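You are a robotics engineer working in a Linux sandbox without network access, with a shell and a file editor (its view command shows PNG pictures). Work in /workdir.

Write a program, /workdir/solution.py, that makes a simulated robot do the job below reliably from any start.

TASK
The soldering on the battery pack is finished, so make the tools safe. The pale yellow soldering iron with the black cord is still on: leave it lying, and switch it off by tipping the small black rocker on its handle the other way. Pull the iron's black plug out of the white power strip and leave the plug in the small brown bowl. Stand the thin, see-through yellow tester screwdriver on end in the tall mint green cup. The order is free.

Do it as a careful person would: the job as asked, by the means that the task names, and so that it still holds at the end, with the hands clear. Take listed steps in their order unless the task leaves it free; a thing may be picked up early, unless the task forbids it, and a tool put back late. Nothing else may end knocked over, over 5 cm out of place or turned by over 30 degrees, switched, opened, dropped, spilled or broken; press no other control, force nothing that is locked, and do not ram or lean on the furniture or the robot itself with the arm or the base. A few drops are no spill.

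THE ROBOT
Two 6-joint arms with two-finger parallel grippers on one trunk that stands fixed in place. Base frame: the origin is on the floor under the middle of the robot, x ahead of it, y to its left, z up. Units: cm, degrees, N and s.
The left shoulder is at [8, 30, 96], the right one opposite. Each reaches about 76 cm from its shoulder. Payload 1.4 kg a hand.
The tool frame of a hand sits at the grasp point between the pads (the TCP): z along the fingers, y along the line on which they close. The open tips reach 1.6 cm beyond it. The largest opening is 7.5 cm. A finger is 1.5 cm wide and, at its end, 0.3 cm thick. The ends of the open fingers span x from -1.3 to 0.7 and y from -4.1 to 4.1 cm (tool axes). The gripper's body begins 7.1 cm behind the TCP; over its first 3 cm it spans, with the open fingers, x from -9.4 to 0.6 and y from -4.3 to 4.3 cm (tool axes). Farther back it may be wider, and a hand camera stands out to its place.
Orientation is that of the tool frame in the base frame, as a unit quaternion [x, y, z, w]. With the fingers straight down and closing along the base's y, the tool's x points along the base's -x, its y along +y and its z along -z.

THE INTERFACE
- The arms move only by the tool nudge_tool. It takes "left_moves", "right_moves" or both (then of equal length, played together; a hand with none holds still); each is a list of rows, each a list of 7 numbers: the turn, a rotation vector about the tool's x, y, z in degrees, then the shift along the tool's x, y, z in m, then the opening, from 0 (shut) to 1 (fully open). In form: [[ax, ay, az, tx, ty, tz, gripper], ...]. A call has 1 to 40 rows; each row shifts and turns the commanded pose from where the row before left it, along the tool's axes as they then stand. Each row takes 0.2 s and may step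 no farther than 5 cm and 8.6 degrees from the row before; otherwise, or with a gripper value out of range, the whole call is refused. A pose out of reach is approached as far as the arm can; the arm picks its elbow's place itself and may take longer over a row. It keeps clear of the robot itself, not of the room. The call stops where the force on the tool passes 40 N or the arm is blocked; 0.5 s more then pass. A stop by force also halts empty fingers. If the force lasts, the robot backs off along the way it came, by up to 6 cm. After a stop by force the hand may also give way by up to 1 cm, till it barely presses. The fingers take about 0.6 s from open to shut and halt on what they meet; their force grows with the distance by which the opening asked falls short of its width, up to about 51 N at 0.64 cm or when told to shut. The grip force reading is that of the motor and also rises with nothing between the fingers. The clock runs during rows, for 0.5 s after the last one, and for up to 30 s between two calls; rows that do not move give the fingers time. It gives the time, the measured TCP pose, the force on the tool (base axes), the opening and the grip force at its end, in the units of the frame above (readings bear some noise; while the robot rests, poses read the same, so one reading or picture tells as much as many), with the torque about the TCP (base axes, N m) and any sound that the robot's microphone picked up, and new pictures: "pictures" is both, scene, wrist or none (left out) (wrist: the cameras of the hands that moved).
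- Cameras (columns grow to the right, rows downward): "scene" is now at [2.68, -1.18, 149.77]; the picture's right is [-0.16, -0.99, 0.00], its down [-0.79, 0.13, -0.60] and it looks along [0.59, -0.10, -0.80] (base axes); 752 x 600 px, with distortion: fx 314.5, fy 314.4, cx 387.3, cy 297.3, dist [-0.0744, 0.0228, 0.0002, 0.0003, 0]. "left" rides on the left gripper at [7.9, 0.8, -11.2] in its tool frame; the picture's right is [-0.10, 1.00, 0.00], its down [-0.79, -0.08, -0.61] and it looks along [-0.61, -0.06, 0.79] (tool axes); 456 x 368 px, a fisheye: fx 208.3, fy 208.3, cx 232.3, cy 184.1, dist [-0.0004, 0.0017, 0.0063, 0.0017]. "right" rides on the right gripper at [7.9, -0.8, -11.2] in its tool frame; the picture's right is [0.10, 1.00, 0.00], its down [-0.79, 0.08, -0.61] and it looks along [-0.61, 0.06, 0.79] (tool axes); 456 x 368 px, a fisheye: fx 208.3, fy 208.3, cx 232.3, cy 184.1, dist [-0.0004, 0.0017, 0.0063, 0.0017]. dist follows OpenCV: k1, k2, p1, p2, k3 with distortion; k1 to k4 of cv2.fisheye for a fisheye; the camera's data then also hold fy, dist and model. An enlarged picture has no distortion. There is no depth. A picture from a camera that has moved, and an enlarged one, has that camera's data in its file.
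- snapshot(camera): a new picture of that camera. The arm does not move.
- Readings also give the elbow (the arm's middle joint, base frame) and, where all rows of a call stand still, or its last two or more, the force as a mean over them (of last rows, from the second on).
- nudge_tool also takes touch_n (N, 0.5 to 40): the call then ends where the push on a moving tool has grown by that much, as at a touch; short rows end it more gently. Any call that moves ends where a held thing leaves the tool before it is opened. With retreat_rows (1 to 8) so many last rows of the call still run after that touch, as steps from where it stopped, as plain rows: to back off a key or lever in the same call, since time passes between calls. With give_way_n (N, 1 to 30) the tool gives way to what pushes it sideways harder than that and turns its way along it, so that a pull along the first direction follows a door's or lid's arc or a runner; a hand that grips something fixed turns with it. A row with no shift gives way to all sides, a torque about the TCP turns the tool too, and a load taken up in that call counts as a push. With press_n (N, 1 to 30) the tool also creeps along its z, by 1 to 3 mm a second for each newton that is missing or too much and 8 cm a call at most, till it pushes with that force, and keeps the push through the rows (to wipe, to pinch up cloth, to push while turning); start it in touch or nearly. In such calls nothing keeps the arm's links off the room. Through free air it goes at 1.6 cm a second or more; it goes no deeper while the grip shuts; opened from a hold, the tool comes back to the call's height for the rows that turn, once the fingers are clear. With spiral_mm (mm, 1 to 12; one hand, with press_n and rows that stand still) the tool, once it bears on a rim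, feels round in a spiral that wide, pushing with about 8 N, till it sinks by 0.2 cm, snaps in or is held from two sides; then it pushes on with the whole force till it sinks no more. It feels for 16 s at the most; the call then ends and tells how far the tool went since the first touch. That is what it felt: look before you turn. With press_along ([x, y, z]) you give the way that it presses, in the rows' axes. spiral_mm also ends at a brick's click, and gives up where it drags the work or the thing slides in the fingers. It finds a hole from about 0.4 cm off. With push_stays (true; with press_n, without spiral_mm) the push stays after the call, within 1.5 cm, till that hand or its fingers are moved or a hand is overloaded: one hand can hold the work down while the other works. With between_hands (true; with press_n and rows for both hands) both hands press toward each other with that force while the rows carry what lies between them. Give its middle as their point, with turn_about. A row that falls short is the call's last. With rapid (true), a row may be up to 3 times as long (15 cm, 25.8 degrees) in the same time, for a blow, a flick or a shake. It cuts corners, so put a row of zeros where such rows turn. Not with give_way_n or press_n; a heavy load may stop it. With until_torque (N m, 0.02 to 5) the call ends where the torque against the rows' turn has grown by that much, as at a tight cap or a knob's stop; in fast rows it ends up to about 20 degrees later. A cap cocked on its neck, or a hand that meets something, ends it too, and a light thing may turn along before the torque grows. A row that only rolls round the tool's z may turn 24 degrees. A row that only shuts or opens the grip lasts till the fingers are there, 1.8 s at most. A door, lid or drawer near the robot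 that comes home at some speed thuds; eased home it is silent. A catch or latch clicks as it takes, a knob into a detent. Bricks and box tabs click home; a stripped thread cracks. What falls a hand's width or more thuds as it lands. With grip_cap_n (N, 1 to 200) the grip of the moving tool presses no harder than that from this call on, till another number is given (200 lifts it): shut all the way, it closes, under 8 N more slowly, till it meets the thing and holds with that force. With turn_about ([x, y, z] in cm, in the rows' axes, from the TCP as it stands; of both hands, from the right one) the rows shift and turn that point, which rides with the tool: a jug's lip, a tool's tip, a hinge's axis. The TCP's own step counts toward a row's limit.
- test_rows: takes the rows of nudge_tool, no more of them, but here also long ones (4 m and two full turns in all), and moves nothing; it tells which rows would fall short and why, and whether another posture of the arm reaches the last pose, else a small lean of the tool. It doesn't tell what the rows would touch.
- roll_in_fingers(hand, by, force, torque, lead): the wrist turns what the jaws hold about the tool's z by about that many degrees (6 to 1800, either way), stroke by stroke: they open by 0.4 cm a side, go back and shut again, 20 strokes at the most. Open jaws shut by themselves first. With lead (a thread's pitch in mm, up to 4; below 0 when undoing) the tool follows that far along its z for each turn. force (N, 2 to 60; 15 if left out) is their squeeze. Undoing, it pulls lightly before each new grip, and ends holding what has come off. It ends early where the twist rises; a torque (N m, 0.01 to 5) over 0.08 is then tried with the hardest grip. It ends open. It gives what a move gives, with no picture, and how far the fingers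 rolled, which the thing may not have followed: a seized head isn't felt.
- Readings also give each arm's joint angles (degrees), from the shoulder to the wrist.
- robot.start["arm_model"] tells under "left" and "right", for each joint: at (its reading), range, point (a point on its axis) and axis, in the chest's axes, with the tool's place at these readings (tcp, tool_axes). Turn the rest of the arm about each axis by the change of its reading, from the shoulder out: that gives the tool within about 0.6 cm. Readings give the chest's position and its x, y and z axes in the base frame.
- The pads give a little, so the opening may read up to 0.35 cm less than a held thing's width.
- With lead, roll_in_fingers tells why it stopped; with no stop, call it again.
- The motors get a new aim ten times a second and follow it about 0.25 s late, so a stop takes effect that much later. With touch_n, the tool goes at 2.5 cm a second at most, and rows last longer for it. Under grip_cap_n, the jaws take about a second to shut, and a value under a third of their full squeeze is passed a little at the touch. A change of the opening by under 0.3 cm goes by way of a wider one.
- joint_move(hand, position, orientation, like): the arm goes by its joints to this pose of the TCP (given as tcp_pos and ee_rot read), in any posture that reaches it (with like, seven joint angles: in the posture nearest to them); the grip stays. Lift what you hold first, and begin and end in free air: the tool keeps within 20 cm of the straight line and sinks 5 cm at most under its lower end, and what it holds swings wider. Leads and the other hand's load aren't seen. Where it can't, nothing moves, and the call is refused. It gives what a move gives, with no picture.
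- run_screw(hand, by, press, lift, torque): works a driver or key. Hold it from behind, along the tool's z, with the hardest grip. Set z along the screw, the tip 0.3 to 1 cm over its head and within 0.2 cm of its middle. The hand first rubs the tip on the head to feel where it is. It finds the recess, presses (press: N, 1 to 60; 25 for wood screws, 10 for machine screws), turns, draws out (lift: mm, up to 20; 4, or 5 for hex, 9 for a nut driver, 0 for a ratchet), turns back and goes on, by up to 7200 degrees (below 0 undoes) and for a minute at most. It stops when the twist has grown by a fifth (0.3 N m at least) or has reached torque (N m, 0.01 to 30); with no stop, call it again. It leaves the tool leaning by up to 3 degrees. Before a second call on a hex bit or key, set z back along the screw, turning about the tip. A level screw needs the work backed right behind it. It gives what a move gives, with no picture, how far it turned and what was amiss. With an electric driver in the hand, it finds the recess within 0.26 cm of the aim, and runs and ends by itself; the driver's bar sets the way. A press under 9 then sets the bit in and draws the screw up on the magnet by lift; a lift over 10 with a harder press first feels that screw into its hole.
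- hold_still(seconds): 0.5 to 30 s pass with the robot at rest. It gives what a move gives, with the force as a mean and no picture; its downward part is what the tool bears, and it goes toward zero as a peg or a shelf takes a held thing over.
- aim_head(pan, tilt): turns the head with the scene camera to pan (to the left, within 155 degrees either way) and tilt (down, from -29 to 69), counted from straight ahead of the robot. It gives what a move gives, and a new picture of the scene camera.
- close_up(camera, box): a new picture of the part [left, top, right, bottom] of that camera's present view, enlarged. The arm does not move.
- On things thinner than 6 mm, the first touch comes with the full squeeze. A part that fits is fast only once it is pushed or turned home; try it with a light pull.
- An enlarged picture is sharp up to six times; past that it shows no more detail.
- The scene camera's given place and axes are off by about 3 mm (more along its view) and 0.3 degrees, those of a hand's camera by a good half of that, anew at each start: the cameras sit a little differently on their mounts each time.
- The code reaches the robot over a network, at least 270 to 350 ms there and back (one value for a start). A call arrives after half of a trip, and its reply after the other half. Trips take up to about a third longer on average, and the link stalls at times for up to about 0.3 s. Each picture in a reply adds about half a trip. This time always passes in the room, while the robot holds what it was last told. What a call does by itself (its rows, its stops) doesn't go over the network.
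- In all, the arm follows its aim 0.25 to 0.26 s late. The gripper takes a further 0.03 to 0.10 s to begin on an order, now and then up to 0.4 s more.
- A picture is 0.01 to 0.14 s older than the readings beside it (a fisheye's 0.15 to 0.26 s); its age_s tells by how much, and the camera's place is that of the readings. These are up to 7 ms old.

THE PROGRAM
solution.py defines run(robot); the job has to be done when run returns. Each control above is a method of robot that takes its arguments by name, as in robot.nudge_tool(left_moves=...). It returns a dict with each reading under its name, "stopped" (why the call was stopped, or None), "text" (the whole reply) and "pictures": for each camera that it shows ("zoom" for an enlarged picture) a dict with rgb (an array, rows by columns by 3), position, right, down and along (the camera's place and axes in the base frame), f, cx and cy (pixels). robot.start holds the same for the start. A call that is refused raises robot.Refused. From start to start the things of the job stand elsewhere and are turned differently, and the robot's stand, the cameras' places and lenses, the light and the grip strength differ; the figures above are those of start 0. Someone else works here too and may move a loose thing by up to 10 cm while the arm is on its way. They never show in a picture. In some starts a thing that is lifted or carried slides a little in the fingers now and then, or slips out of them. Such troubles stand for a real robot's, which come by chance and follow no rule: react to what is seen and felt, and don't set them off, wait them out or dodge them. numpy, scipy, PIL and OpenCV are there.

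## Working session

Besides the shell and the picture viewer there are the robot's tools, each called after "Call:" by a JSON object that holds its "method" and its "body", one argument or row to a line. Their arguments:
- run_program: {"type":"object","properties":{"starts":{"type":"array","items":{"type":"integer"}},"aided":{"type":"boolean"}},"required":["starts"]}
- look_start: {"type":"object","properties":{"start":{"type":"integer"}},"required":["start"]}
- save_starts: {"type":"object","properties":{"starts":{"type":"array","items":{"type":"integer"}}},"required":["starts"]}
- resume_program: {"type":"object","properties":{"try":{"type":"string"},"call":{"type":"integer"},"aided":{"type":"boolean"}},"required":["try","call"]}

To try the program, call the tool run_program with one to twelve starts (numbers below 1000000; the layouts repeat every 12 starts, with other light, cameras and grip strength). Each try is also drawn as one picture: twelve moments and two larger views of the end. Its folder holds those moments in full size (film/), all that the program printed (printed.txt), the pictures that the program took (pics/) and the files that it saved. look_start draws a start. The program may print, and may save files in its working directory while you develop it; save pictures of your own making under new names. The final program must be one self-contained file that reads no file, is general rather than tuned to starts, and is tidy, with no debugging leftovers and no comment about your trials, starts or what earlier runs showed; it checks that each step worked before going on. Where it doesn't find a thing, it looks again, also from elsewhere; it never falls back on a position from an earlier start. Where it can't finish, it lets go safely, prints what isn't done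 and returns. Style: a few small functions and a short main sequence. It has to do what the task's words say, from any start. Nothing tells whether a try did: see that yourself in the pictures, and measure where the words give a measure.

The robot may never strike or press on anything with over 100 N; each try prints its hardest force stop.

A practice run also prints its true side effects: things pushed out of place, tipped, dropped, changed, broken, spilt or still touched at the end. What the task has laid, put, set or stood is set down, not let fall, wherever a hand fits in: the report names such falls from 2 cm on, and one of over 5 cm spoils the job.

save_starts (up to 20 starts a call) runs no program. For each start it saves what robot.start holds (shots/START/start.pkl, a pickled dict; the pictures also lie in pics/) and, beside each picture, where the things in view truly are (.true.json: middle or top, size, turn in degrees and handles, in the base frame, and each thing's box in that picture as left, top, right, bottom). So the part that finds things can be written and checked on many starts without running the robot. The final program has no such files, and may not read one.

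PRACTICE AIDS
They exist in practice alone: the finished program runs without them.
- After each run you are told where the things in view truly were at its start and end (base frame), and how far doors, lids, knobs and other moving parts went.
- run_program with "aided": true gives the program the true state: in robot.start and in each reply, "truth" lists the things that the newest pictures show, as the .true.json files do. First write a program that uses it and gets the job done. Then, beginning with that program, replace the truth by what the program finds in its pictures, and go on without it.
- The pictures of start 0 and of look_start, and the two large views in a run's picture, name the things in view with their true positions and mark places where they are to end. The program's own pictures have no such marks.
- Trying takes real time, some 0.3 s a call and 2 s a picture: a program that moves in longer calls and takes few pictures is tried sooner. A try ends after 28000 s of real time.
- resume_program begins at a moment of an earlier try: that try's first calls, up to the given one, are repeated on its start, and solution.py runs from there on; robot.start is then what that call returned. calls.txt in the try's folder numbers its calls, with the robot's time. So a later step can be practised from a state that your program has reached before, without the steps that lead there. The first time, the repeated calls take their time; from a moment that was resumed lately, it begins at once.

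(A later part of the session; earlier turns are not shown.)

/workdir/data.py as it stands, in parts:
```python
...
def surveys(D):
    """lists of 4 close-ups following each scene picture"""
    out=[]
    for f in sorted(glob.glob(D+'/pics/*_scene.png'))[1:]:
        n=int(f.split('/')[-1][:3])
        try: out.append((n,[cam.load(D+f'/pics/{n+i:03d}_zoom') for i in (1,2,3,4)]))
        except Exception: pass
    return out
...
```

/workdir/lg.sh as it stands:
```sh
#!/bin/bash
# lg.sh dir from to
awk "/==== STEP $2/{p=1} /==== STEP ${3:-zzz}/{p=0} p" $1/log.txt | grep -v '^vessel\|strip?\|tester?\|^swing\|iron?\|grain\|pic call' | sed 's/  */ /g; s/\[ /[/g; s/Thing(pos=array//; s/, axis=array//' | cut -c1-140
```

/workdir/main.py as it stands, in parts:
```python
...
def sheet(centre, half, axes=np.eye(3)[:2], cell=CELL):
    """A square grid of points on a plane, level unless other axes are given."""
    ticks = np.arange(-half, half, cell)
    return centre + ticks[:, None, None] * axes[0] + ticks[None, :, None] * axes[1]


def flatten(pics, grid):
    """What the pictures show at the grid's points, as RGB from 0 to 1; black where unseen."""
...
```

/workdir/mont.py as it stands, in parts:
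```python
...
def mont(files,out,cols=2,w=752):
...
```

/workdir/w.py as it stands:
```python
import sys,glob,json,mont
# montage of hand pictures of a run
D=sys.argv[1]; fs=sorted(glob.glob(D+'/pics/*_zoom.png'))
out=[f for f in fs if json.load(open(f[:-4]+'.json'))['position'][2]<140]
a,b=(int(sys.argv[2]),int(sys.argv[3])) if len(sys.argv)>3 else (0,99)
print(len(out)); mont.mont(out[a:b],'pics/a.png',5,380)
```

Call:
{"method": "run_program", "body": {
  "starts": [192,193,194,195,196,197,198,199,200,201,202,203]
}}

```text
start 192: the program ran to its end; ended at 218 s after 92 calls; force stops 0; side effects: none; picture: runs/022_start192/film.png
truly, at the start (base frame, cm): iron switch middle [35.5, -6.4, 77.3], turned to 12.0 degrees (shut -12.0, open 12.0); iron plug middle [69.5, -40.5, 79.6], turned -90.0 degrees; brown scrap bowl middle [61.3, -20.1, 76.4], turned 179.0 degrees; neon mains tester middle [47.3, 8.1, 75.7], turned -85.0 degrees; mint pen cup middle [54.3, -7.7, 79.6], turned 177.0 degrees; yellow balance wire middle [32.8, 19.0, 79.5]; white balance wire middle [32.2, 16.5, 79.7]; grey power lead middle [40.9, 24.1, 77.9]; work lamp head middle [56.2, 29.4, 91.9], turned to -0.0 degrees (shut -35.0, open 35.0); tweezers leg middle [33.7, 28.7, 75.4], turned to -0.0 degrees (shut 0.0, open 5.0); steel tweezers middle [33.7, 30.1, 75.4], turned -69.0 degrees; red power lead middle [27.5, 16.2, 79.0]; bare battery pack middle [34.7, 17.4, 77.3], turned -106.0 degrees; solder wire middle [46.3, 24.2, 78.0]; pink wire offcut middle [42.1, 25.0, 75.1]; battery case lid middle [45.2, 32.2, 76.5], turned 88.0 degrees
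truly, at the end (base frame, cm): iron switch middle [35.4, -6.5, 77.3], turned to -12.0 degrees (shut -12.0, open 12.0); iron plug middle [62.1, -19.0, 76.7], turned -100.0 degrees; brown scrap bowl middle [61.3, -20.1, 76.4], turned 178.0 degrees; neon mains tester middle [53.7, -6.7, 81.8], turned 116.0 degrees; mint pen cup middle [54.3, -7.6, 79.6], turned 177.0 degrees; black spare knob middle [41.5, 51.6, 78.5], turned to -0.0 degrees (shut -135.0, open 135.0); grey spare knob middle [41.6, 49.0, 78.5], turned to -0.0 degrees (shut -135.0, open 135.0); test bulb middle [52.0, 55.4, 87.6], turned -88.0 degrees; bulb-limited socket middle [46.2, 54.7, 80.5], turned -88.0 degrees; direct socket middle [46.4, 48.2, 80.5], turned -88.0 degrees; mains test box middle [48.4, 52.2, 79.6], turned -88.0 degrees; finished battery pack middle [40.0, -52.0, 78.6], turned -80.0 degrees; steel tweezers middle [33.7, 30.1, 75.4], turned -69.0 degrees; tweezers leg middle [33.7, 28.7, 75.4], turned to -0.0 degrees (shut 0.0, open 5.0); glue gun plug middle [48.4, 38.7, 75.8], turned -98.0 degrees; glue gun cord middle [44.8, 35.2, 75.1]
truly, parts that move: iron switch turns from -12 (shut) to 12 (open) degrees: 12 at the start, -12 to 12 on the way, -12 at the end; work lamp head turns from -35 (shut) to 35 (open) degrees: -0 at the start, -0 to -0 on the way, -0 at the end; tweezers leg turns from 0 (shut) to 5 (open) degrees: -0 at the start, -0 to -0 on the way, -0 at the end; black spare knob turns from -135 (shut) to 135 (open) degrees: -0 at the start, -0 to -0 on the way, -0 at the end; grey spare knob turns from -135 (shut) to 135 (open) degrees: -0 at the start, -0 to -0 on the way, -0 at the end; power strip switch turns from -12 (shut) to 12 (open) degrees: 12 at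 the start, 12 to 12 on the way, 12 at the end; glue gun trigger turns from 0 (shut) to 20 (open) degrees: -0 at the start, -0 to -0 on the way, -0 at the end
Done: switching the iron off
Done: leaving its plug in the bowl
Done: standing the tester in the cup

start 193: the program ran to its end; ended at 253 s after 113 calls; force stops 0; side effects: none; picture: runs/022_start193/film.png
truly, at the start (base frame, cm): iron switch middle [30.5, -6.4, 77.3], turned to 12.0 degrees (shut -12.0, open 12.0); iron plug middle [64.5, -40.5, 79.6], turned -90.0 degrees; brown scrap bowl middle [57.7, -29.6, 76.4], turned -137.0 degrees; neon mains tester middle [41.3, 9.4, 75.7], turned -81.0 degrees; mint pen cup middle [46.7, -10.6, 79.6], turned 135.0 degrees; work lamp head middle [51.2, 29.3, 91.9], turned to -0.0 degrees (shut -35.0, open 35.0); grey power lead middle [35.9, 24.1, 77.9]; white balance wire middle [27.2, 16.5, 79.7]; steel tweezers middle [28.7, 30.1, 75.4], turned -69.0 degrees; tweezers leg middle [28.7, 28.7, 75.4], turned to -0.0 degrees (shut 0.0, open 5.0); red power lead middle [22.5, 16.2, 79.0]; bare battery pack middle [29.7, 17.4, 77.3], turned -106.0 degrees; battery case lid middle [40.2, 32.2, 76.5], turned 88.0 degrees; solder spool middle [42.5, 24.0, 76.3], turned -90.0 degrees; glue gun cord middle [39.8, 35.2, 75.1]; direct socket middle [41.4, 48.2, 80.5], turned -88.0 degrees
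truly, at the end (base frame, cm): iron switch middle [30.4, -6.5, 77.3], turned to -12.0 degrees (shut -12.0, open 12.0); iron plug middle [58.3, -29.3, 76.5], turned -146.0 degrees; brown scrap bowl middle [57.7, -29.6, 76.4], turned -137.0 degrees; neon mains tester middle [46.0, -9.7, 81.8], turned 128.0 degrees; mint pen cup middle [46.6, -10.5, 79.6], turned 136.0 degrees; test bulb middle [47.1, 55.4, 87.6], turned -88.0 degrees; black spare knob middle [36.6, 51.6, 78.5], turned to -0.0 degrees (shut -135.0, open 135.0); grey spare knob middle [36.6, 49.0, 78.5], turned to -0.0 degrees (shut -135.0, open 135.0); bulb-limited socket middle [41.2, 54.7, 80.5], turned -88.0 degrees; direct socket middle [41.4, 48.2, 80.5], turned -88.0 degrees; mains test box middle [43.4, 52.2, 79.6], turned -88.0 degrees; finished battery pack middle [35.0, -52.0, 78.6], turned -80.0 degrees; finished battery pack middle [38.0, -65.0, 78.6], turned -104.0 degrees; 5 volt power module middle [58.5, 54.7, 90.2], turned -90.0 degrees; glue gun plug middle [43.4, 38.7, 75.8], turned -98.0 degrees; glue gun cord middle [39.8, 35.2, 75.1]
truly, parts that move: iron switch turns from -12 (shut) to 12 (open) degrees: 12 at the start, -12 to 12 on the way, -12 at the end; work lamp head turns from -35 (shut) to 35 (open) degrees: -0 at the start, -0 to -0 on the way, -0 at the end; tweezers leg turns from 0 (shut) to 5 (open) degrees: -0 at the start, -0 to -0 on the way, -0 at the end; black spare knob turns from -135 (shut) to 135 (open) degrees: -0 at the start, -0 to -0 on the way, -0 at the end; grey spare knob turns from -135 (shut) to 135 (open) degrees: -0 at the start, -0 to -0 on the way, -0 at the end; power strip switch turns from -12 (shut) to 12 (open) degrees: 12 at the start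, 12 to 12 on the way, 12 at the end; glue gun trigger turns from 0 (shut) to 20 (open) degrees: -0 at the start, -0 to -0 on the way, -0 at the end
unplug: the fingers missed it
Done: switching the iron off
Done: leaving its plug in the bowl
Done: standing the tester in the cup

start 194: the program ran to its end; ended at 219 s after 94 calls; force stops 0; side effects: none; picture: runs/022_start194/film.png
truly, at the start (base frame, cm): iron switch middle [35.5, -6.4, 77.3], turned to 12.0 degrees (shut -12.0, open 12.0); iron plug middle [69.5, -40.5, 79.6], turned -90.0 degrees; brown scrap bowl middle [55.2, -32.5, 76.4], turned 74.0 degrees; neon mains tester middle [46.3, 9.4, 75.7], turned -81.0 degrees; mint pen cup middle [55.0, -11.6, 79.6], turned 162.0 degrees; yellow balance wire middle [32.8, 19.0, 79.5]; white balance wire middle [32.2, 16.5, 79.7]; red power lead middle [27.5, 16.2, 79.0]; grey power lead middle [40.9, 24.1, 77.9]; tweezers leg middle [33.7, 28.7, 75.4], turned to -0.0 degrees (shut 0.0, open 5.0); work lamp head middle [56.2, 29.3, 91.9], turned to -0.0 degrees (shut -35.0, open 35.0); steel tweezers middle [33.7, 30.1, 75.4], turned -69.0 degrees; bare battery pack middle [34.7, 17.4, 77.3], turned -106.0 degrees; solder wire middle [46.3, 24.2, 78.0]; pink wire offcut middle [42.1, 25.0, 75.1]; battery case lid middle [45.2, 32.2, 76.5], turned 88.0 degrees
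truly, at the end (base frame, cm): iron switch middle [35.4, -6.5, 77.3], turned to -12.0 degrees (shut -12.0, open 12.0); iron plug middle [56.0, -32.1, 76.6], turned -10.0 degrees; brown scrap bowl middle [55.2, -32.5, 76.4], turned 74.0 degrees; neon mains tester middle [54.7, -10.6, 81.9], turned 87.0 degrees; mint pen cup middle [55.0, -11.5, 79.6], turned 162.0 degrees; black spare knob middle [41.6, 51.6, 78.5], turned to -0.0 degrees (shut -135.0, open 135.0); grey spare knob middle [41.6, 49.0, 78.5], turned to -0.0 degrees (shut -135.0, open 135.0); test bulb middle [52.1, 55.4, 87.6], turned -88.0 degrees; bulb-limited socket middle [46.2, 54.7, 80.5], turned -88.0 degrees; direct socket middle [46.4, 48.2, 80.5], turned -88.0 degrees; mains test box middle [48.4, 52.2, 79.6], turned -88.0 degrees; finished battery pack middle [40.0, -52.0, 78.6], turned -80.0 degrees; finished battery pack middle [43.0, -65.0, 78.6], turned -104.0 degrees; glue gun plug middle [48.4, 38.7, 75.8], turned -98.0 degrees; steel tweezers middle [33.7, 30.1, 75.4], turned -69.0 degrees; tweezers leg middle [33.7, 28.7, 75.4], turned to -0.0 degrees (shut 0.0, open 5.0)
truly, parts that move: iron switch turns from -12 (shut) to 12 (open) degrees: 12 at the start, -12 to 12 on the way, -12 at the end; tweezers leg turns from 0 (shut) to 5 (open) degrees: -0 at the start, -0 to -0 on the way, -0 at the end; work lamp head turns from -35 (shut) to 35 (open) degrees: -0 at the start, -0 to -0 on the way, -0 at the end; black spare knob turns from -135 (shut) to 135 (open) degrees: -0 at the start, -0 to -0 on the way, -0 at the end; grey spare knob turns from -135 (shut) to 135 (open) degrees: -0 at the start, -0 to -0 on the way, -0 at the end; power strip switch turns from -12 (shut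) to 12 (open) degrees: 12 at the start, 12 to 12 on the way, 12 at the end; glue gun trigger turns from 0 (shut) to 20 (open) degrees: -0 at the start, -0 to -0 on the way, -0 at the end
Done: switching the iron off
Done: leaving its plug in the bowl
Done: standing the tester in the cup

start 195: the program ran to its end; ended at 211 s after 90 calls; force stops 0; side effects: none; picture: runs/022_start195/film.png
truly, at the start (base frame, cm): iron switch middle [35.5, -6.4, 77.3], turned to 12.0 degrees (shut -12.0, open 12.0); iron plug middle [69.5, -40.5, 79.6], turned -90.0 degrees; brown scrap bowl middle [69.2, -29.9, 76.4], turned -33.0 degrees; neon mains tester middle [46.3, 9.4, 75.7], turned -81.0 degrees; mint pen cup middle [54.5, -17.6, 79.6], turned -63.0 degrees; yellow balance wire middle [32.8, 19.0, 79.5]; white balance wire middle [32.2, 16.5, 79.7]; work lamp head middle [56.2, 29.3, 91.9], turned to -0.0 degrees (shut -35.0, open 35.0); grey power lead middle [40.9, 24.1, 77.9]; tweezers leg middle [33.7, 28.7, 75.4], turned to -0.0 degrees (shut 0.0, open 5.0); steel tweezers middle [33.7, 30.1, 75.4], turned -69.0 degrees; red power lead middle [27.5, 16.2, 79.0]; bare battery pack middle [34.7, 17.4, 77.3], turned -106.0 degrees; solder wire middle [46.3, 24.2, 78.0]; pink wire offcut middle [42.1, 25.0, 75.1]; battery case lid middle [45.2, 32.2, 76.5], turned 88.0 degrees
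truly, at the end (base frame, cm): iron switch middle [35.4, -6.5, 77.3], turned to -12.0 degrees (shut -12.0, open 12.0); iron plug middle [69.2, -28.6, 77.0], turned -91.0 degrees; brown scrap bowl middle [69.2, -29.9, 76.4], turned -33.0 degrees; neon mains tester middle [54.3, -16.5, 81.8], turned 81.0 degrees; mint pen cup middle [54.5, -17.6, 79.6], turned -63.0 degrees; black spare knob middle [41.6, 51.6, 78.5], turned to -0.0 degrees (shut -135.0, open 135.0); grey spare knob middle [41.6, 49.0, 78.5], turned to -0.0 degrees (shut -135.0, open 135.0); test bulb middle [52.1, 55.4, 87.6], turned -88.0 degrees; direct socket middle [46.4, 48.2, 80.5], turned -88.0 degrees; bulb-limited socket middle [46.2, 54.7, 80.5], turned -88.0 degrees; mains test box middle [48.4, 52.2, 79.6], turned -88.0 degrees; steel tweezers middle [33.7, 30.1, 75.4], turned -69.0 degrees; tweezers leg middle [33.7, 28.7, 75.4], turned to -0.0 degrees (shut 0.0, open 5.0); glue gun cord middle [44.8, 35.2, 75.1]; glue gun plug middle [48.4, 38.7, 75.8], turned -98.0 degrees; finished battery pack middle [40.0, -52.0, 78.6], turned -80.0 degrees
truly, parts that move: iron switch turns from -12 (shut) to 12 (open) degrees: 12 at the start, -12 to 12 on the way, -12 at the end; work lamp head turns from -35 (shut) to 35 (open) degrees: -0 at the start, -0 to -0 on the way, -0 at the end; tweezers leg turns from 0 (shut) to 5 (open) degrees: -0 at the start, -0 to -0 on the way, -0 at the end; black spare knob turns from -135 (shut) to 135 (open) degrees: -0 at the start, -0 to -0 on the way, -0 at the end; grey spare knob turns from -135 (shut) to 135 (open) degrees: -0 at the start, -0 to -0 on the way, -0 at the end; power strip switch turns from -12 (shut) to 12 (open) degrees: 12 at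 the start, 12 to 12 on the way, 12 at the end; glue gun trigger turns from 0 (shut) to 20 (open) degrees: -0 at the start, -0 to -0 on the way, -0 at the end
Done: switching the iron off
Done: leaving its plug in the bowl
Done: standing the tester in the cup

start 196: the program ran to its end; ended at 211 s after 89 calls; force stops 0; side effects: none; picture: runs/022_start196/film.png
truly, at the start (base frame, cm): iron switch middle [35.5, -1.4, 77.3], turned to 12.0 degrees (shut -12.0, open 12.0); iron plug middle [69.5, -35.5, 79.6], turned -90.0 degrees; brown scrap bowl middle [67.6, -21.4, 76.4], turned 12.0 degrees; neon mains tester middle [46.3, 14.4, 75.7], turned -81.0 degrees; mint pen cup middle [56.2, -2.5, 79.6], turned 158.0 degrees; red power lead middle [27.5, 21.2, 79.0]; grey power lead middle [40.9, 29.1, 77.9]; bare battery pack middle [34.7, 22.4, 77.3], turned -106.0 degrees; work lamp head middle [56.2, 34.3, 91.9], turned to -0.0 degrees (shut -35.0, open 35.0); tweezers leg middle [33.7, 33.7, 75.4], turned to -0.0 degrees (shut 0.0, open 5.0); steel tweezers middle [33.7, 35.1, 75.4], turned -69.0 degrees; solder spool middle [47.5, 29.0, 76.3], turned -90.0 degrees; battery case lid middle [45.2, 37.2, 76.5], turned 88.0 degrees; soldering iron middle [37.8, 3.3, 76.0], turned -118.0 degrees; glue gun cord middle [44.8, 40.2, 75.1]; glue gun plug middle [48.4, 43.7, 75.8], turned -98.0 degrees
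truly, at the end (base frame, cm): iron switch middle [35.4, -1.5, 77.3], turned to -12.0 degrees (shut -12.0, open 12.0); iron plug middle [68.4, -22.4, 77.0], turned -81.0 degrees; brown scrap bowl middle [67.6, -21.4, 76.4], turned 12.0 degrees; neon mains tester middle [55.2, -2.2, 81.8], turned 165.0 degrees; mint pen cup middle [56.2, -2.5, 79.6], turned 158.0 degrees; grey spare knob middle [41.6, 54.0, 78.5], turned to -0.0 degrees (shut -135.0, open 135.0); black spare knob middle [41.6, 56.6, 78.5], turned to -0.0 degrees (shut -135.0, open 135.0); direct socket middle [46.4, 53.2, 80.5], turned -88.0 degrees; test bulb middle [52.1, 60.4, 87.6], turned -88.0 degrees; bulb-limited socket middle [46.2, 59.7, 80.5], turned -88.0 degrees; steel tweezers middle [33.7, 35.1, 75.4], turned -69.0 degrees; tweezers leg middle [33.7, 33.7, 75.4], turned to -0.0 degrees (shut 0.0, open 5.0); mains test box middle [48.4, 57.2, 79.6], turned -88.0 degrees; glue gun cord middle [44.8, 40.2, 75.1]; glue gun plug middle [48.4, 43.7, 75.8], turned -98.0 degrees; work lamp head middle [56.2, 34.3, 91.9], turned to -0.0 degrees (shut -35.0, open 35.0)
truly, parts that move: iron switch turns from -12 (shut) to 12 (open) degrees: 12 at the start, -12 to 12 on the way, -12 at the end; work lamp head turns from -35 (shut) to 35 (open) degrees: -0 at the start, -0 to -0 on the way, -0 at the end; tweezers leg turns from 0 (shut) to 5 (open) degrees: -0 at the start, -0 to -0 on the way, -0 at the end; grey spare knob turns from -135 (shut) to 135 (open) degrees: -0 at the start, -0 to -0 on the way, -0 at the end; black spare knob turns from -135 (shut) to 135 (open) degrees: -0 at the start, -0 to -0 on the way, -0 at the end; power strip switch turns from -12 (shut) to 12 (open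) degrees: 12 at the start, 12 to 12 on the way, 12 at the end; glue gun trigger turns from 0 (shut) to 20 (open) degrees: -0 at the start, -0 to -0 on the way, -0 at the end
The arm hides the held tester; going by the grasp.
Done: switching the iron off
Done: leaving its plug in the bowl
Done: standing the tester in the cup

start 197: the program ran to its end; ended at 223 s after 93 calls; force stops 0; side effects: none; picture: runs/022_start197/film.png
truly, at the start (base frame, cm): iron switch middle [35.5, -6.4, 77.3], turned to 12.0 degrees (shut -12.0, open 12.0); iron plug middle [69.5, -40.5, 79.6], turned -90.0 degrees; brown scrap bowl middle [56.8, -24.0, 76.4], turned -58.0 degrees; neon mains tester middle [46.3, 9.4, 75.7], turned -81.0 degrees; mint pen cup middle [59.8, -11.5, 79.6], turned 122.0 degrees; yellow balance wire middle [32.8, 19.0, 79.5]; white balance wire middle [32.2, 16.5, 79.7]; red power lead middle [27.5, 16.2, 79.0]; grey power lead middle [40.9, 24.1, 77.9]; work lamp head middle [56.2, 29.3, 91.9], turned to -0.0 degrees (shut -35.0, open 35.0); tweezers leg middle [33.7, 28.7, 75.4], turned to -0.0 degrees (shut 0.0, open 5.0); steel tweezers middle [33.7, 30.1, 75.4], turned -69.0 degrees; bare battery pack middle [34.7, 17.4, 77.3], turned -106.0 degrees; solder wire middle [46.3, 24.2, 78.0]; pink wire offcut middle [42.1, 25.0, 75.1]; battery case lid middle [45.2, 32.2, 76.5], turned 88.0 degrees
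truly, at the end (base frame, cm): iron switch middle [35.4, -6.5, 77.3], turned to -12.0 degrees (shut -12.0, open 12.0); iron plug middle [56.9, -23.5, 76.5], turned -111.0 degrees; brown scrap bowl middle [56.8, -24.0, 76.4], turned -58.0 degrees; neon mains tester middle [60.5, -10.7, 81.8], turned 57.0 degrees; mint pen cup middle [59.8, -11.4, 79.6], turned 122.0 degrees; black spare knob middle [41.6, 51.6, 78.5], turned to -0.0 degrees (shut -135.0, open 135.0); grey spare knob middle [41.6, 49.0, 78.5], turned to -0.0 degrees (shut -135.0, open 135.0); test bulb middle [52.1, 55.4, 87.6], turned -88.0 degrees; bulb-limited socket middle [46.2, 54.7, 80.5], turned -88.0 degrees; direct socket middle [46.4, 48.2, 80.5], turned -88.0 degrees; mains test box middle [48.4, 52.2, 79.6], turned -88.0 degrees; finished battery pack middle [40.0, -52.0, 78.6], turned -80.0 degrees; steel tweezers middle [33.7, 30.1, 75.4], turned -69.0 degrees; glue gun plug middle [48.4, 38.7, 75.8], turned -98.0 degrees; tweezers leg middle [33.7, 28.7, 75.4], turned to -0.0 degrees (shut 0.0, open 5.0); glue gun cord middle [44.8, 35.2, 75.1]
truly, parts that move: iron switch turns from -12 (shut) to 12 (open) degrees: 12 at the start, -12 to 12 on the way, -12 at the end; work lamp head turns from -35 (shut) to 35 (open) degrees: -0 at the start, -0 to -0 on the way, -0 at the end; tweezers leg turns from 0 (shut) to 5 (open) degrees: -0 at the start, -0 to -0 on the way, -0 at the end; black spare knob turns from -135 (shut) to 135 (open) degrees: -0 at the start, -0 to -0 on the way, -0 at the end; grey spare knob turns from -135 (shut) to 135 (open) degrees: -0 at the start, -0 to -0 on the way, -0 at the end; power strip switch turns from -12 (shut) to 12 (open) degrees: 12 at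 the start, 12 to 12 on the way, 12 at the end; glue gun trigger turns from 0 (shut) to 20 (open) degrees: -0 at the start, -0 to -0 on the way, -0 at the end
Done: switching the iron off
Done: leaving its plug in the bowl
Done: standing the tester in the cup

start 198: the program ran to its end; ended at 209 s after 98 calls; force stops 0; side effects: none; picture: runs/022_start198/film.png
truly, at the start (base frame, cm): iron switch middle [40.5, -11.4, 77.3], turned to 12.0 degrees (shut -12.0, open 12.0); iron plug middle [74.5, -45.5, 79.6], turned -90.0 degrees; brown scrap bowl middle [74.0, -36.5, 76.4], turned 86.0 degrees; neon mains tester middle [53.3, 5.5, 75.7], turned -84.0 degrees; mint pen cup middle [61.6, -22.5, 79.6], turned 85.0 degrees; tweezers leg middle [38.7, 23.7, 75.4], turned to -0.0 degrees (shut 0.0, open 5.0); steel tweezers middle [38.7, 25.1, 75.4], turned -69.0 degrees; white balance wire middle [37.2, 11.5, 79.7]; red power lead middle [32.5, 11.2, 79.0]; grey power lead middle [45.9, 19.1, 77.9]; bare battery pack middle [39.7, 12.4, 77.3], turned -106.0 degrees; grey spare knob middle [46.6, 44.0, 78.5], turned to -0.0 degrees (shut -135.0, open 135.0); work lamp head middle [61.2, 24.3, 91.9], turned to -0.0 degrees (shut -35.0, open 35.0); direct socket middle [51.4, 43.2, 80.5], turned -88.0 degrees; black spare knob middle [46.6, 46.6, 78.5], turned to -0.0 degrees (shut -135.0, open 135.0); battery case lid middle [50.2, 27.2, 76.5], turned 88.0 degrees
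truly, at the end (base frame, cm): iron switch middle [40.4, -11.5, 77.3], turned to -12.0 degrees (shut -12.0, open 12.0); iron plug middle [74.2, -34.4, 78.3], turned -91.0 degrees; brown scrap bowl middle [73.8, -36.5, 76.4], turned 85.0 degrees; neon mains tester middle [61.1, -23.4, 81.8], turned -130.0 degrees; mint pen cup middle [61.6, -22.5, 79.6], turned 85.0 degrees; black spare knob middle [46.6, 46.6, 78.5], turned to -0.0 degrees (shut -135.0, open 135.0); grey spare knob middle [46.6, 44.0, 78.5], turned to -0.0 degrees (shut -135.0, open 135.0); bulb-limited socket middle [51.2, 49.7, 80.5], turned -88.0 degrees; test bulb middle [57.1, 50.4, 87.6], turned -88.0 degrees; direct socket middle [51.4, 43.2, 80.5], turned -88.0 degrees; finished battery pack middle [45.0, -57.0, 78.6], turned -80.0 degrees; mains test box middle [53.4, 47.2, 79.6], turned -88.0 degrees; red half case middle [45.0, -47.8, 76.0], turned -87.0 degrees; finished battery pack middle [48.0, -70.0, 78.6], turned -104.0 degrees; tweezers leg middle [38.7, 23.7, 75.4], turned to -0.0 degrees (shut 0.0, open 5.0); steel tweezers middle [38.7, 25.1, 75.4], turned -69.0 degrees
truly, parts that move: iron switch turns from -12 (shut) to 12 (open) degrees: 12 at the start, -12 to 12 on the way, -12 at the end; tweezers leg turns from 0 (shut) to 5 (open) degrees: -0 at the start, -0 to -0 on the way, -0 at the end; grey spare knob turns from -135 (shut) to 135 (open) degrees: -0 at the start, -0 to -0 on the way, -0 at the end; work lamp head turns from -35 (shut) to 35 (open) degrees: -0 at the start, -0 to -0 on the way, -0 at the end; black spare knob turns from -135 (shut) to 135 (open) degrees: -0 at the start, -0 to -0 on the way, -0 at the end; power strip switch turns from -12 (shut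) to 12 (open) degrees: 12 at the start, 12 to 12 on the way, 12 at the end; glue gun trigger turns from 0 (shut) to 20 (open) degrees: -0 at the start, -0 to -0 on the way, -0 at the end; rosin box lid turns from 0 (shut) to 140 (open) degrees: -0 at the start, -0 to -0 on the way, -0 at the end
Done: switching the iron off
Done: leaving its plug in the bowl
Done: standing the tester in the cup

start 199: the program ran to its end; ended at 196 s after 92 calls; force stops 0; side effects: none; picture: runs/022_start199/film.png
truly, at the start (base frame, cm): iron switch middle [40.5, -11.4, 77.3], turned to 12.0 degrees (shut -12.0, open 12.0); iron plug middle [74.5, -45.5, 79.6], turned -90.0 degrees; brown scrap bowl middle [63.7, -31.9, 76.4], turned -37.0 degrees; neon mains tester middle [51.3, 4.4, 75.7], turned -81.0 degrees; mint pen cup middle [59.7, -11.4, 79.6], turned 86.0 degrees; tweezers leg middle [38.7, 23.7, 75.4], turned to -0.0 degrees (shut 0.0, open 5.0); steel tweezers middle [38.7, 25.1, 75.4], turned -69.0 degrees; red power lead middle [32.5, 11.2, 79.0]; grey power lead middle [45.9, 19.1, 77.9]; bare battery pack middle [39.7, 12.4, 77.3], turned -106.0 degrees; work lamp head middle [61.2, 24.4, 91.9], turned to -0.0 degrees (shut -35.0, open 35.0); direct socket middle [51.4, 43.2, 80.5], turned -88.0 degrees; black spare knob middle [46.5, 46.6, 78.5], turned to -0.0 degrees (shut -135.0, open 135.0); battery case lid middle [50.2, 27.2, 76.5], turned 88.0 degrees; glue gun cord middle [49.8, 30.2, 75.1]; glue gun plug middle [53.4, 33.7, 75.8], turned -98.0 degrees
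truly, at the end (base frame, cm): iron switch middle [40.4, -11.5, 77.3], turned to -12.0 degrees (shut -12.0, open 12.0); iron plug middle [64.2, -31.2, 76.6], turned -74.0 degrees; brown scrap bowl middle [63.7, -31.9, 76.4], turned -37.0 degrees; neon mains tester middle [58.1, -11.8, 82.3], turned -171.0 degrees; mint pen cup middle [59.7, -11.4, 79.6], turned 86.0 degrees; black spare knob middle [46.5, 46.6, 78.5], turned to -0.0 degrees (shut -135.0, open 135.0); grey spare knob middle [46.6, 44.0, 78.5], turned to -0.0 degrees (shut -135.0, open 135.0); bulb-limited socket middle [51.2, 49.7, 80.5], turned -88.0 degrees; test bulb middle [57.0, 50.4, 87.6], turned -88.0 degrees; direct socket middle [51.4, 43.2, 80.5], turned -88.0 degrees; finished battery pack middle [45.0, -57.0, 78.6], turned -80.0 degrees; mains test box middle [53.4, 47.2, 79.6], turned -88.0 degrees; red half case middle [45.0, -47.8, 76.0], turned -87.0 degrees; finished battery pack middle [48.0, -70.0, 78.6], turned -104.0 degrees; tweezers leg middle [38.7, 23.7, 75.4], turned to -0.0 degrees (shut 0.0, open 5.0); steel tweezers middle [38.7, 25.1, 75.4], turned -69.0 degrees
truly, parts that move: iron switch turns from -12 (shut) to 12 (open) degrees: 12 at the start, -12 to 12 on the way, -12 at the end; tweezers leg turns from 0 (shut) to 5 (open) degrees: -0 at the start, -0 to -0 on the way, -0 at the end; work lamp head turns from -35 (shut) to 35 (open) degrees: -0 at the start, -0 to -0 on the way, -0 at the end; black spare knob turns from -135 (shut) to 135 (open) degrees: -0 at the start, -0 to -0 on the way, -0 at the end; grey spare knob turns from -135 (shut) to 135 (open) degrees: -0 at the start, -0 to -0 on the way, -0 at the end; power strip switch turns from -12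 (shut) to 12 (open) degrees: 12 at the start, 12 to 12 on the way, 12 at the end; glue gun trigger turns from 0 (shut) to 20 (open) degrees: -0 at the start, -0 to -0 on the way, -0 at the end
Done: switching the iron off
Done: leaving its plug in the bowl
Done: standing the tester in the cup

start 200: the program ran to its end; ended at 270 s after 117 calls; force stops 0; side effects: none; picture: runs/022_start200/film.png
truly, at the start (base frame, cm): iron switch middle [30.5, -6.4, 77.3], turned to 12.0 degrees (shut -12.0, open 12.0); iron plug middle [64.5, -40.5, 79.6], turned -90.0 degrees; brown scrap bowl middle [59.2, -27.6, 76.4], turned -4.0 degrees; neon mains tester middle [41.3, 9.4, 75.7], turned -81.0 degrees; mint pen cup middle [54.0, -15.7, 79.6], turned -93.0 degrees; work lamp head middle [51.2, 29.3, 91.9], turned to -0.0 degrees (shut -35.0, open 35.0); yellow balance wire middle [27.8, 19.0, 79.5]; grey power lead middle [35.9, 24.1, 77.9]; white balance wire middle [27.2, 16.5, 79.7]; steel tweezers middle [28.7, 30.1, 75.4], turned -69.0 degrees; tweezers leg middle [28.7, 28.7, 75.4], turned to -0.0 degrees (shut 0.0, open 5.0); solder wire middle [41.3, 24.2, 78.0]; red power lead middle [22.5, 16.2, 79.0]; bare battery pack middle [29.7, 17.4, 77.3], turned -106.0 degrees; battery case lid middle [40.2, 32.2, 76.5], turned 88.0 degrees; pink wire offcut middle [37.1, 25.0, 75.1]
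truly, at the end (base frame, cm): iron switch middle [30.4, -6.5, 77.3], turned to -12.0 degrees (shut -12.0, open 12.0); iron plug middle [59.0, -27.6, 76.9], turned 14.0 degrees; brown scrap bowl middle [59.2, -27.6, 76.4], turned -4.0 degrees; neon mains tester middle [53.6, -16.8, 81.8], turned -86.0 degrees; mint pen cup middle [54.0, -15.7, 79.6], turned -93.0 degrees; test bulb middle [47.1, 55.4, 87.6], turned -88.0 degrees; black spare knob middle [36.6, 51.6, 78.5], turned to -0.0 degrees (shut -135.0, open 135.0); grey spare knob middle [36.6, 49.0, 78.5], turned to -0.0 degrees (shut -135.0, open 135.0); bulb-limited socket middle [41.2, 54.7, 80.5], turned -88.0 degrees; direct socket middle [41.4, 48.2, 80.5], turned -88.0 degrees; mains test box middle [43.4, 52.2, 79.6], turned -88.0 degrees; finished battery pack middle [35.0, -52.0, 78.6], turned -80.0 degrees; finished battery pack middle [38.0, -65.0, 78.6], turned -104.0 degrees; 5 volt power module middle [58.5, 54.7, 90.2], turned -90.0 degrees; glue gun plug middle [43.4, 38.7, 75.8], turned -98.0 degrees; glue gun cord middle [39.8, 35.2, 75.1]
truly, parts that move: iron switch turns from -12 (shut) to 12 (open) degrees: 12 at the start, -12 to 12 on the way, -12 at the end; work lamp head turns from -35 (shut) to 35 (open) degrees: -0 at the start, -0 to -0 on the way, -0 at the end; tweezers leg turns from 0 (shut) to 5 (open) degrees: -0 at the start, -0 to -0 on the way, -0 at the end; black spare knob turns from -135 (shut) to 135 (open) degrees: -0 at the start, -0 to -0 on the way, -0 at the end; grey spare knob turns from -135 (shut) to 135 (open) degrees: -0 at the start, -0 to -0 on the way, -0 at the end; power strip switch turns from -12 (shut) to 12 (open) degrees: 12 at the start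, 12 to 12 on the way, 12 at the end; glue gun trigger turns from 0 (shut) to 20 (open) degrees: -0 at the start, -0 to -0 on the way, -0 at the end
unplug: it slipped out of the fingers
Done: switching the iron off
Done: leaving its plug in the bowl
Done: standing the tester in the cup

start 201: the program ran to its end; ended at 192 s after 90 calls; force stops 0; side effects: none; picture: runs/022_start201/film.png
truly, at the start (base frame, cm): iron switch middle [40.5, -6.4, 77.3], turned to 12.0 degrees (shut -12.0, open 12.0); iron plug middle [74.5, -40.5, 79.6], turned -90.0 degrees; brown scrap bowl middle [58.7, -32.1, 76.4], turned 178.0 degrees; neon mains tester middle [51.3, 9.4, 75.7], turned -81.0 degrees; mint pen cup middle [63.6, -7.8, 79.6], turned -137.0 degrees; white balance wire middle [37.2, 16.5, 79.7]; red power lead middle [32.5, 16.2, 79.0]; tweezers leg middle [38.7, 28.7, 75.4], turned to -0.0 degrees (shut 0.0, open 5.0); steel tweezers middle [38.7, 30.1, 75.4], turned -69.0 degrees; grey power lead middle [45.9, 24.1, 77.9]; bare battery pack middle [39.7, 17.4, 77.3], turned -106.0 degrees; work lamp head middle [61.2, 29.3, 91.9], turned to -0.0 degrees (shut -35.0, open 35.0); battery case lid middle [50.2, 32.2, 76.5], turned 88.0 degrees; glue gun cord middle [49.8, 35.2, 75.1]; grey spare knob middle [46.6, 49.0, 78.5], turned to -0.0 degrees (shut -135.0, open 135.0); solder spool middle [52.5, 24.0, 76.3], turned -90.0 degrees
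truly, at the end (base frame, cm): iron switch middle [40.4, -6.5, 77.3], turned to -12.0 degrees (shut -12.0, open 12.0); iron plug middle [58.6, -31.4, 76.8], turned -118.0 degrees; brown scrap bowl middle [58.7, -32.1, 76.4], turned 178.0 degrees; neon mains tester middle [64.4, -7.1, 81.8], turned 41.0 degrees; mint pen cup middle [63.6, -7.8, 79.6], turned -137.0 degrees; black spare knob middle [46.6, 51.6, 78.5], turned to -0.0 degrees (shut -135.0, open 135.0); grey spare knob middle [46.6, 49.0, 78.5], turned to -0.0 degrees (shut -135.0, open 135.0); bulb-limited socket middle [51.2, 54.7, 80.5], turned -88.0 degrees; direct socket middle [51.4, 48.2, 80.5], turned -88.0 degrees; test bulb middle [57.1, 55.4, 87.6], turned -88.0 degrees; mains test box middle [53.4, 52.2, 79.6], turned -88.0 degrees; finished battery pack middle [45.0, -52.0, 78.6], turned -80.0 degrees; tweezers leg middle [38.7, 28.7, 75.4], turned to -0.0 degrees (shut 0.0, open 5.0); steel tweezers middle [38.7, 30.1, 75.4], turned -69.0 degrees; glue gun cord middle [49.8, 35.2, 75.1]; glue gun plug middle [53.4, 38.7, 75.8], turned -98.0 degrees
truly, parts that move: iron switch turns from -12 (shut) to 12 (open) degrees: 12 at the start, -12 to 12 on the way, -12 at the end; tweezers leg turns from 0 (shut) to 5 (open) degrees: -0 at the start, -0 to -0 on the way, -0 at the end; work lamp head turns from -35 (shut) to 35 (open) degrees: -0 at the start, -0 to -0 on the way, -0 at the end; grey spare knob turns from -135 (shut) to 135 (open) degrees: -0 at the start, -0 to -0 on the way, -0 at the end; black spare knob turns from -135 (shut) to 135 (open) degrees: -0 at the start, -0 to -0 on the way, -0 at the end; power strip switch turns from -12 (shut) to 12 (open) degrees: 12 at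 the start, 12 to 12 on the way, 12 at the end; glue gun trigger turns from 0 (shut) to 20 (open) degrees: -0 at the start, -0 to -0 on the way, -0 at the end
Done: switching the iron off
Done: leaving its plug in the bowl
Done: standing the tester in the cup

start 202: the program ran to its end; ended at 217 s after 94 calls; force stops 0; side effects: none; picture: runs/022_start202/film.png
truly, at the start (base frame, cm): iron switch middle [35.5, -6.4, 77.3], turned to 12.0 degrees (shut -12.0, open 12.0); iron plug middle [69.5, -40.5, 79.6], turned -90.0 degrees; brown scrap bowl middle [64.9, -31.5, 76.4], turned -159.0 degrees; neon mains tester middle [47.8, 6.8, 75.7], turned -99.0 degrees; mint pen cup middle [57.1, -7.8, 79.6], turned -88.0 degrees; white balance wire middle [32.2, 16.5, 79.7]; grey power lead middle [40.9, 24.1, 77.9]; red power lead middle [27.5, 16.2, 79.0]; tweezers leg middle [33.7, 28.7, 75.4], turned to -0.0 degrees (shut 0.0, open 5.0); steel tweezers middle [33.7, 30.1, 75.4], turned -69.0 degrees; work lamp head middle [56.2, 29.3, 91.9], turned to -0.0 degrees (shut -35.0, open 35.0); bare battery pack middle [34.7, 17.4, 77.3], turned -106.0 degrees; battery case lid middle [45.2, 32.2, 76.5], turned 88.0 degrees; glue gun cord middle [44.8, 35.2, 75.1]; soldering iron middle [37.8, -1.7, 76.0], turned -118.0 degrees; solder spool middle [47.5, 24.0, 76.3], turned -90.0 degrees
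truly, at the end (base frame, cm): iron switch middle [35.4, -6.5, 77.3], turned to -12.0 degrees (shut -12.0, open 12.0); iron plug middle [65.8, -31.6, 77.1], turned -121.0 degrees; brown scrap bowl middle [64.6, -31.5, 76.4], turned -160.0 degrees; neon mains tester middle [56.5, -6.9, 81.8], turned 131.0 degrees; mint pen cup middle [57.1, -7.8, 79.6], turned -88.0 degrees; black spare knob middle [41.6, 51.6, 78.5], turned to -0.0 degrees (shut -135.0, open 135.0); grey spare knob middle [41.6, 49.0, 78.5], turned to -0.0 degrees (shut -135.0, open 135.0); test bulb middle [52.1, 55.4, 87.6], turned -88.0 degrees; bulb-limited socket middle [46.2, 54.7, 80.5], turned -88.0 degrees; direct socket middle [46.4, 48.2, 80.5], turned -88.0 degrees; mains test box middle [48.4, 52.2, 79.6], turned -88.0 degrees; finished battery pack middle [40.0, -52.0, 78.6], turned -80.0 degrees; finished battery pack middle [43.0, -65.0, 78.6], turned -104.0 degrees; glue gun plug middle [48.4, 38.7, 75.8], turned -98.0 degrees; steel tweezers middle [33.7, 30.1, 75.4], turned -69.0 degrees; tweezers leg middle [33.7, 28.7, 75.4], turned to -0.0 degrees (shut 0.0, open 5.0)
truly, parts that move: iron switch turns from -12 (shut) to 12 (open) degrees: 12 at the start, -12 to 12 on the way, -12 at the end; tweezers leg turns from 0 (shut) to 5 (open) degrees: -0 at the start, -0 to -0 on the way, -0 at the end; work lamp head turns from -35 (shut) to 35 (open) degrees: -0 at the start, -0 to -0 on the way, -0 at the end; grey spare knob turns from -135 (shut) to 135 (open) degrees: -0 at the start, -0 to -0 on the way, -0 at the end; black spare knob turns from -135 (shut) to 135 (open) degrees: -0 at the start, -0 to -0 on the way, -0 at the end; power strip switch turns from -12 (shut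) to 12 (open) degrees: 12 at the start, 12 to 12 on the way, 12 at the end; glue gun trigger turns from 0 (shut) to 20 (open) degrees: -0 at the start, -0 to -0 on the way, -0 at the end
Done: switching the iron off
Done: leaving its plug in the bowl
Done: standing the tester in the cup

start 203: the program ran to its end; ended at 226 s after 101 calls; force stops 0; side effects: none; picture: runs/022_start203/film.png
truly, at the start (base frame, cm): iron switch middle [35.5, -1.4, 77.3], turned to 12.0 degrees (shut -12.0, open 12.0); iron plug middle [69.5, -35.5, 79.6], turned -90.0 degrees; brown scrap bowl middle [55.4, -17.9, 76.4], turned -161.0 degrees; neon mains tester middle [47.6, 14.3, 75.7], turned -89.0 degrees; mint pen cup middle [62.0, -2.2, 79.6], turned -2.0 degrees; grey power lead middle [40.9, 29.1, 77.9]; solder wire middle [46.3, 29.2, 78.0]; red balance wire middle [33.1, 23.1, 79.8]; yellow balance wire middle [32.8, 24.0, 79.5]; pink wire offcut middle [42.1, 30.0, 75.1]; white balance wire middle [32.2, 21.5, 79.7]; solder spool middle [47.5, 29.0, 76.3], turned -90.0 degrees; bare battery pack middle [34.7, 22.4, 77.3], turned -106.0 degrees; steel tweezers middle [33.7, 35.1, 75.4], turned -69.0 degrees; tweezers leg middle [33.7, 33.7, 75.4], turned to -0.0 degrees (shut 0.0, open 5.0); battery case lid middle [45.2, 37.2, 76.5], turned 88.0 degrees
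truly, at the end (base frame, cm): iron switch middle [35.4, -1.5, 77.3], turned to -12.0 degrees (shut -12.0, open 12.0); iron plug middle [55.6, -17.4, 76.5], turned -111.0 degrees; brown scrap bowl middle [55.4, -17.9, 76.4], turned -161.0 degrees; neon mains tester middle [61.1, -2.8, 81.8], turned -144.0 degrees; mint pen cup middle [61.9, -2.3, 79.6], turned -2.0 degrees; grey spare knob middle [41.6, 54.0, 78.5], turned to -0.0 degrees (shut -135.0, open 135.0); black spare knob middle [41.6, 56.6, 78.5], turned to -0.0 degrees (shut -135.0, open 135.0); direct socket middle [46.4, 53.2, 80.5], turned -88.0 degrees; test bulb middle [52.1, 60.4, 87.6], turned -88.0 degrees; bulb-limited socket middle [46.2, 59.7, 80.5], turned -88.0 degrees; steel tweezers middle [33.7, 35.1, 75.4], turned -69.0 degrees; tweezers leg middle [33.7, 33.7, 75.4], turned to -0.0 degrees (shut 0.0, open 5.0); mains test box middle [48.4, 57.2, 79.6], turned -88.0 degrees; glue gun cord middle [44.8, 40.2, 75.1]; glue gun plug middle [48.4, 43.7, 75.8], turned -98.0 degrees; work lamp head middle [56.2, 34.3, 91.9], turned to -0.0 degrees (shut -35.0, open 35.0)
truly, parts that move: iron switch turns from -12 (shut) to 12 (open) degrees: 12 at the start, -12 to 12 on the way, -12 at the end; tweezers leg turns from 0 (shut) to 5 (open) degrees: -0 at the start, -0 to -0 on the way, -0 at the end; work lamp head turns from -35 (shut) to 35 (open) degrees: -0 at the start, -0 to -0 on the way, -0 at the end; grey spare knob turns from -135 (shut) to 135 (open) degrees: -0 at the start, -0 to -0 on the way, -0 at the end; black spare knob turns from -135 (shut) to 135 (open) degrees: -0 at the start, -0 to -0 on the way, -0 at the end; power strip switch turns from -12 (shut) to 12 (open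) degrees: 12 at the start, 12 to 12 on the way, 12 at the end; glue gun trigger turns from 0 (shut) to 20 (open) degrees: -0 at the start, -0 to -0 on the way, -0 at the end
Done: switching the iron off
Done: leaving its plug in the bowl
Done: standing the tester in the cup
```

```bash
cd /workdir && cat > endpic.py <<'E'
# crops of the last survey about the bowl and cup
import sys,re,numpy as np,cv2,data,mont,main as m
m.dbg=lambda *a:None
ims=[]
for D in sys.argv[1:]:
    L=open(D+'/log.txt').read(); n,pics=data.surveys(D)[-1]
    for name,h,half in (('bowl',77,7),('cup',83,9)):
        c=np.array(re.findall(r'FOUND %s \[(.*?)\]'%name,L)[-1].split(),float); c[2]=h
        a=(np.clip(m.flatten(pics,m.sheet(c,half,cell=half/190))[::-1,::-1,::-1]*1.3,0,1)*255).astype(np.uint8).copy()
        cv2.putText(a,D[5:],(2,14),0,0.5,(0,255,255)); ims.append(a)
mont.mont(ims,'pics/a.png',min(len(ims),6),380)
E
python3 endpic.py runs/022_start198 runs/022_start199 runs/022_start202;  ./lg.sh runs/022_start198 "unplug 0" "stow_tester 0" | tail -22; ./lg.sh runs/022_start199 "stow_tester 0" | tail -28; python3 w.py runs/022_start198 5 10; cp pics/a.png pics/b.png;  python3 endpic.py runs/022_start198 runs/022_start199 runs/022_start202
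```

```text
 mv 81.4 r 5 [73.24 -45.48 79.48] F [-0.9 -0.3 3.2] w 2.6 
 mv 86.9 r 21 [72.91 -45.53 86.25] F [-0.7 -0.9 -2.1] w 2.6 heard: pop
best right [72.87 -35.08 77.99] -5.61 62.59 [-5.4 68.59 50.64 -2.35 2.95 34.1 ] 0.8 0.28
 mv 90.5 r 13 [72.58 -37.62 86.38] F [2.6 -0.4 1.3] w 2.58 
look right True [-0.42 -0.27 -0.91 -2.5 2.44 2.75] tcp [74.05 -37.39 87.53]
RECHECK [73.3 -36.4 75. ]
held Rod(foot=array([2.15, -0.03, 1.84])([0.9 , 0. , 0.44]), length=5.7) Rod(foot=array([2.15, -0.03, 1.84]), axis=array([0.9 , 0. , 0.44]),
 mv 93.3 r 3 [72.22 -36.95 83.89] F [8.3 -1.1 -2.5] w 2.58 
 mv 94.9 r 4 [72.53 -36.97 86.08] F [3.9 0.1 -2.1] w 2.58 
 mv 97.2 r 7 [73.13 -35.45 83.69] F [-1.3 -1.2 1.6] w 2.58 
 mv 99.2 r 6 [72.81 -35.19 79.05] F [-7.8 0.5 2.1] w 2.58 
 mv 100.7 r 3 [73.1 -35.2 78.43] F [-2.2 -0.5 2.8] w 2.58 
 mv 101.9 r 2 [73.14 -35.17 78.42] F [-1.1 -0.4 2.7] w 2.58 
 mv 103.2 r 2 [73.13 -35.15 78.4 ] F [-0.4 -1.2 3.6] w 2.58 
 mv 104.4 r 2 [73.13 -35.14 78.39] F [-3.8 -0.6 2.8] w 2.58 
 mv 105.7 r 2 [73.13 -35.13 78.38] F [3. -0.6 3.6] w 2.58 
 mv 108.2 r 5 [73.1 -34.82 78.34] F [-1.1 -0.7 2.7] w 3.67 
 mv 112.2 r 13 [72.98 -34.83 85.36] F [-0.7 -0.3 -2.8] w 3.67 
 mv 117.0 r 19 [37.93 -31.13 100.52] F [3. -0.2 1.6] w 3.67 
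 mv 121.2 r 17 [16.47 -59.59 100.26] F [0.8 -0.3 -0.5] w 3.67 
FOUND bowl [73.22 -36.19 75. ]
in bowl [(9.1008, 2.2944692611064847)]
 mv 148.9 r 3 [51.55 -1. 76.94] F [-2.1 -1. 1.4] w 3.19 
 mv 150.1 r 2 [51.67 -0.88 76.71] F [-2. -1.6 1.2] w 3.19 
 mv 152.1 r 5 [51.7 -0.87 76.74] F [-5.1 -3. 0.9] w 1.4 
 mv 155.4 r 10 [51.43 -1.16 82.47] F [-0.1 0. -2.6] w 1.4 
best right [57.28 -12.66 87.66] 79.08 56.54 [2.66 55.3 59.33 43.88 -53.78 95.68] 2.0 0.82
 mv 164.3 r 61 [52.84 -8.7 102.13] F [-5.6 0.1 -3.5] w 1.4 
 mv 169.3 r 61 [56.07 -12.51 100.93] F [-4.3 0.4 -1.1] w 1.4 
look right True [-0.11 -0.47 0.41 0.72 0.11 0.89] tcp [56.07 -11.43 101.19]
RECHECK [59.75 -11.58 75. ]
held? [57.53 -10.69 96.57] [0.3 -0.01 -0.95] 11.04 0.67 0.19
FOOT [59.84 -10.79 89.21] 12.24
held Rod(foot=array([-9.75, 0. , 8.14])([-0.82, 0. , 0.57]), length=14.8) Rod(foot=array([-10.04, -0. , 8.31]), axis=array([-0.83, 0. , 0.56
 mv 172.9 r 3 [56.17 -12.68 100.94] F [-4.9 1.4 1.2] w 1.4 
 mv 176.1 r 12 [57.42 -12.67 91.84] F [0.5 0.5 2.3] w 1.4 
 mv 177.8 r 4 [57.2 -12.67 89.22] F [-1.2 0.3 2.2] w 1.4 
 mv 179.2 r 3 [57.2 -12.68 87.95] F [-0.1 -0.1 1.3] w 1.4 
 mv 181.7 r 5 [57.28 -12.65 87.94] F [-0.7 0.1 1.7] w 3.6 
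 mv 184.1 r 8 [56.01 -16.62 90.87] F [-1.4 1. -0.8] w 3.6 
 mv 187.8 r 14 [41.32 -27.63 103.62] F [6.5 1.1 3.1] w 3.6 
 mv 192.5 r 19 [16.5 -59.77 102.74] F [0.1 -0.2 0.8] w 3.6 
FOUND cup [59.76 -11.59 75. ]
in cup 5.52
FOUND iron ([40.07, -11.6 , 77.45])([-0.47, -0.88, -0. ]))
marks [[0.55, 0.0, 39.18, -10.99, 77.62], [0.98, 1.0, 40.0, -12.02, 77.57]]
FOUND bowl [63.74 -32.32 75. ]
in bowl [(8.1856, 0.7260110473350114)]
FOUND cup [59.76 -11.59 75. ]
in cup 5.52
15
```

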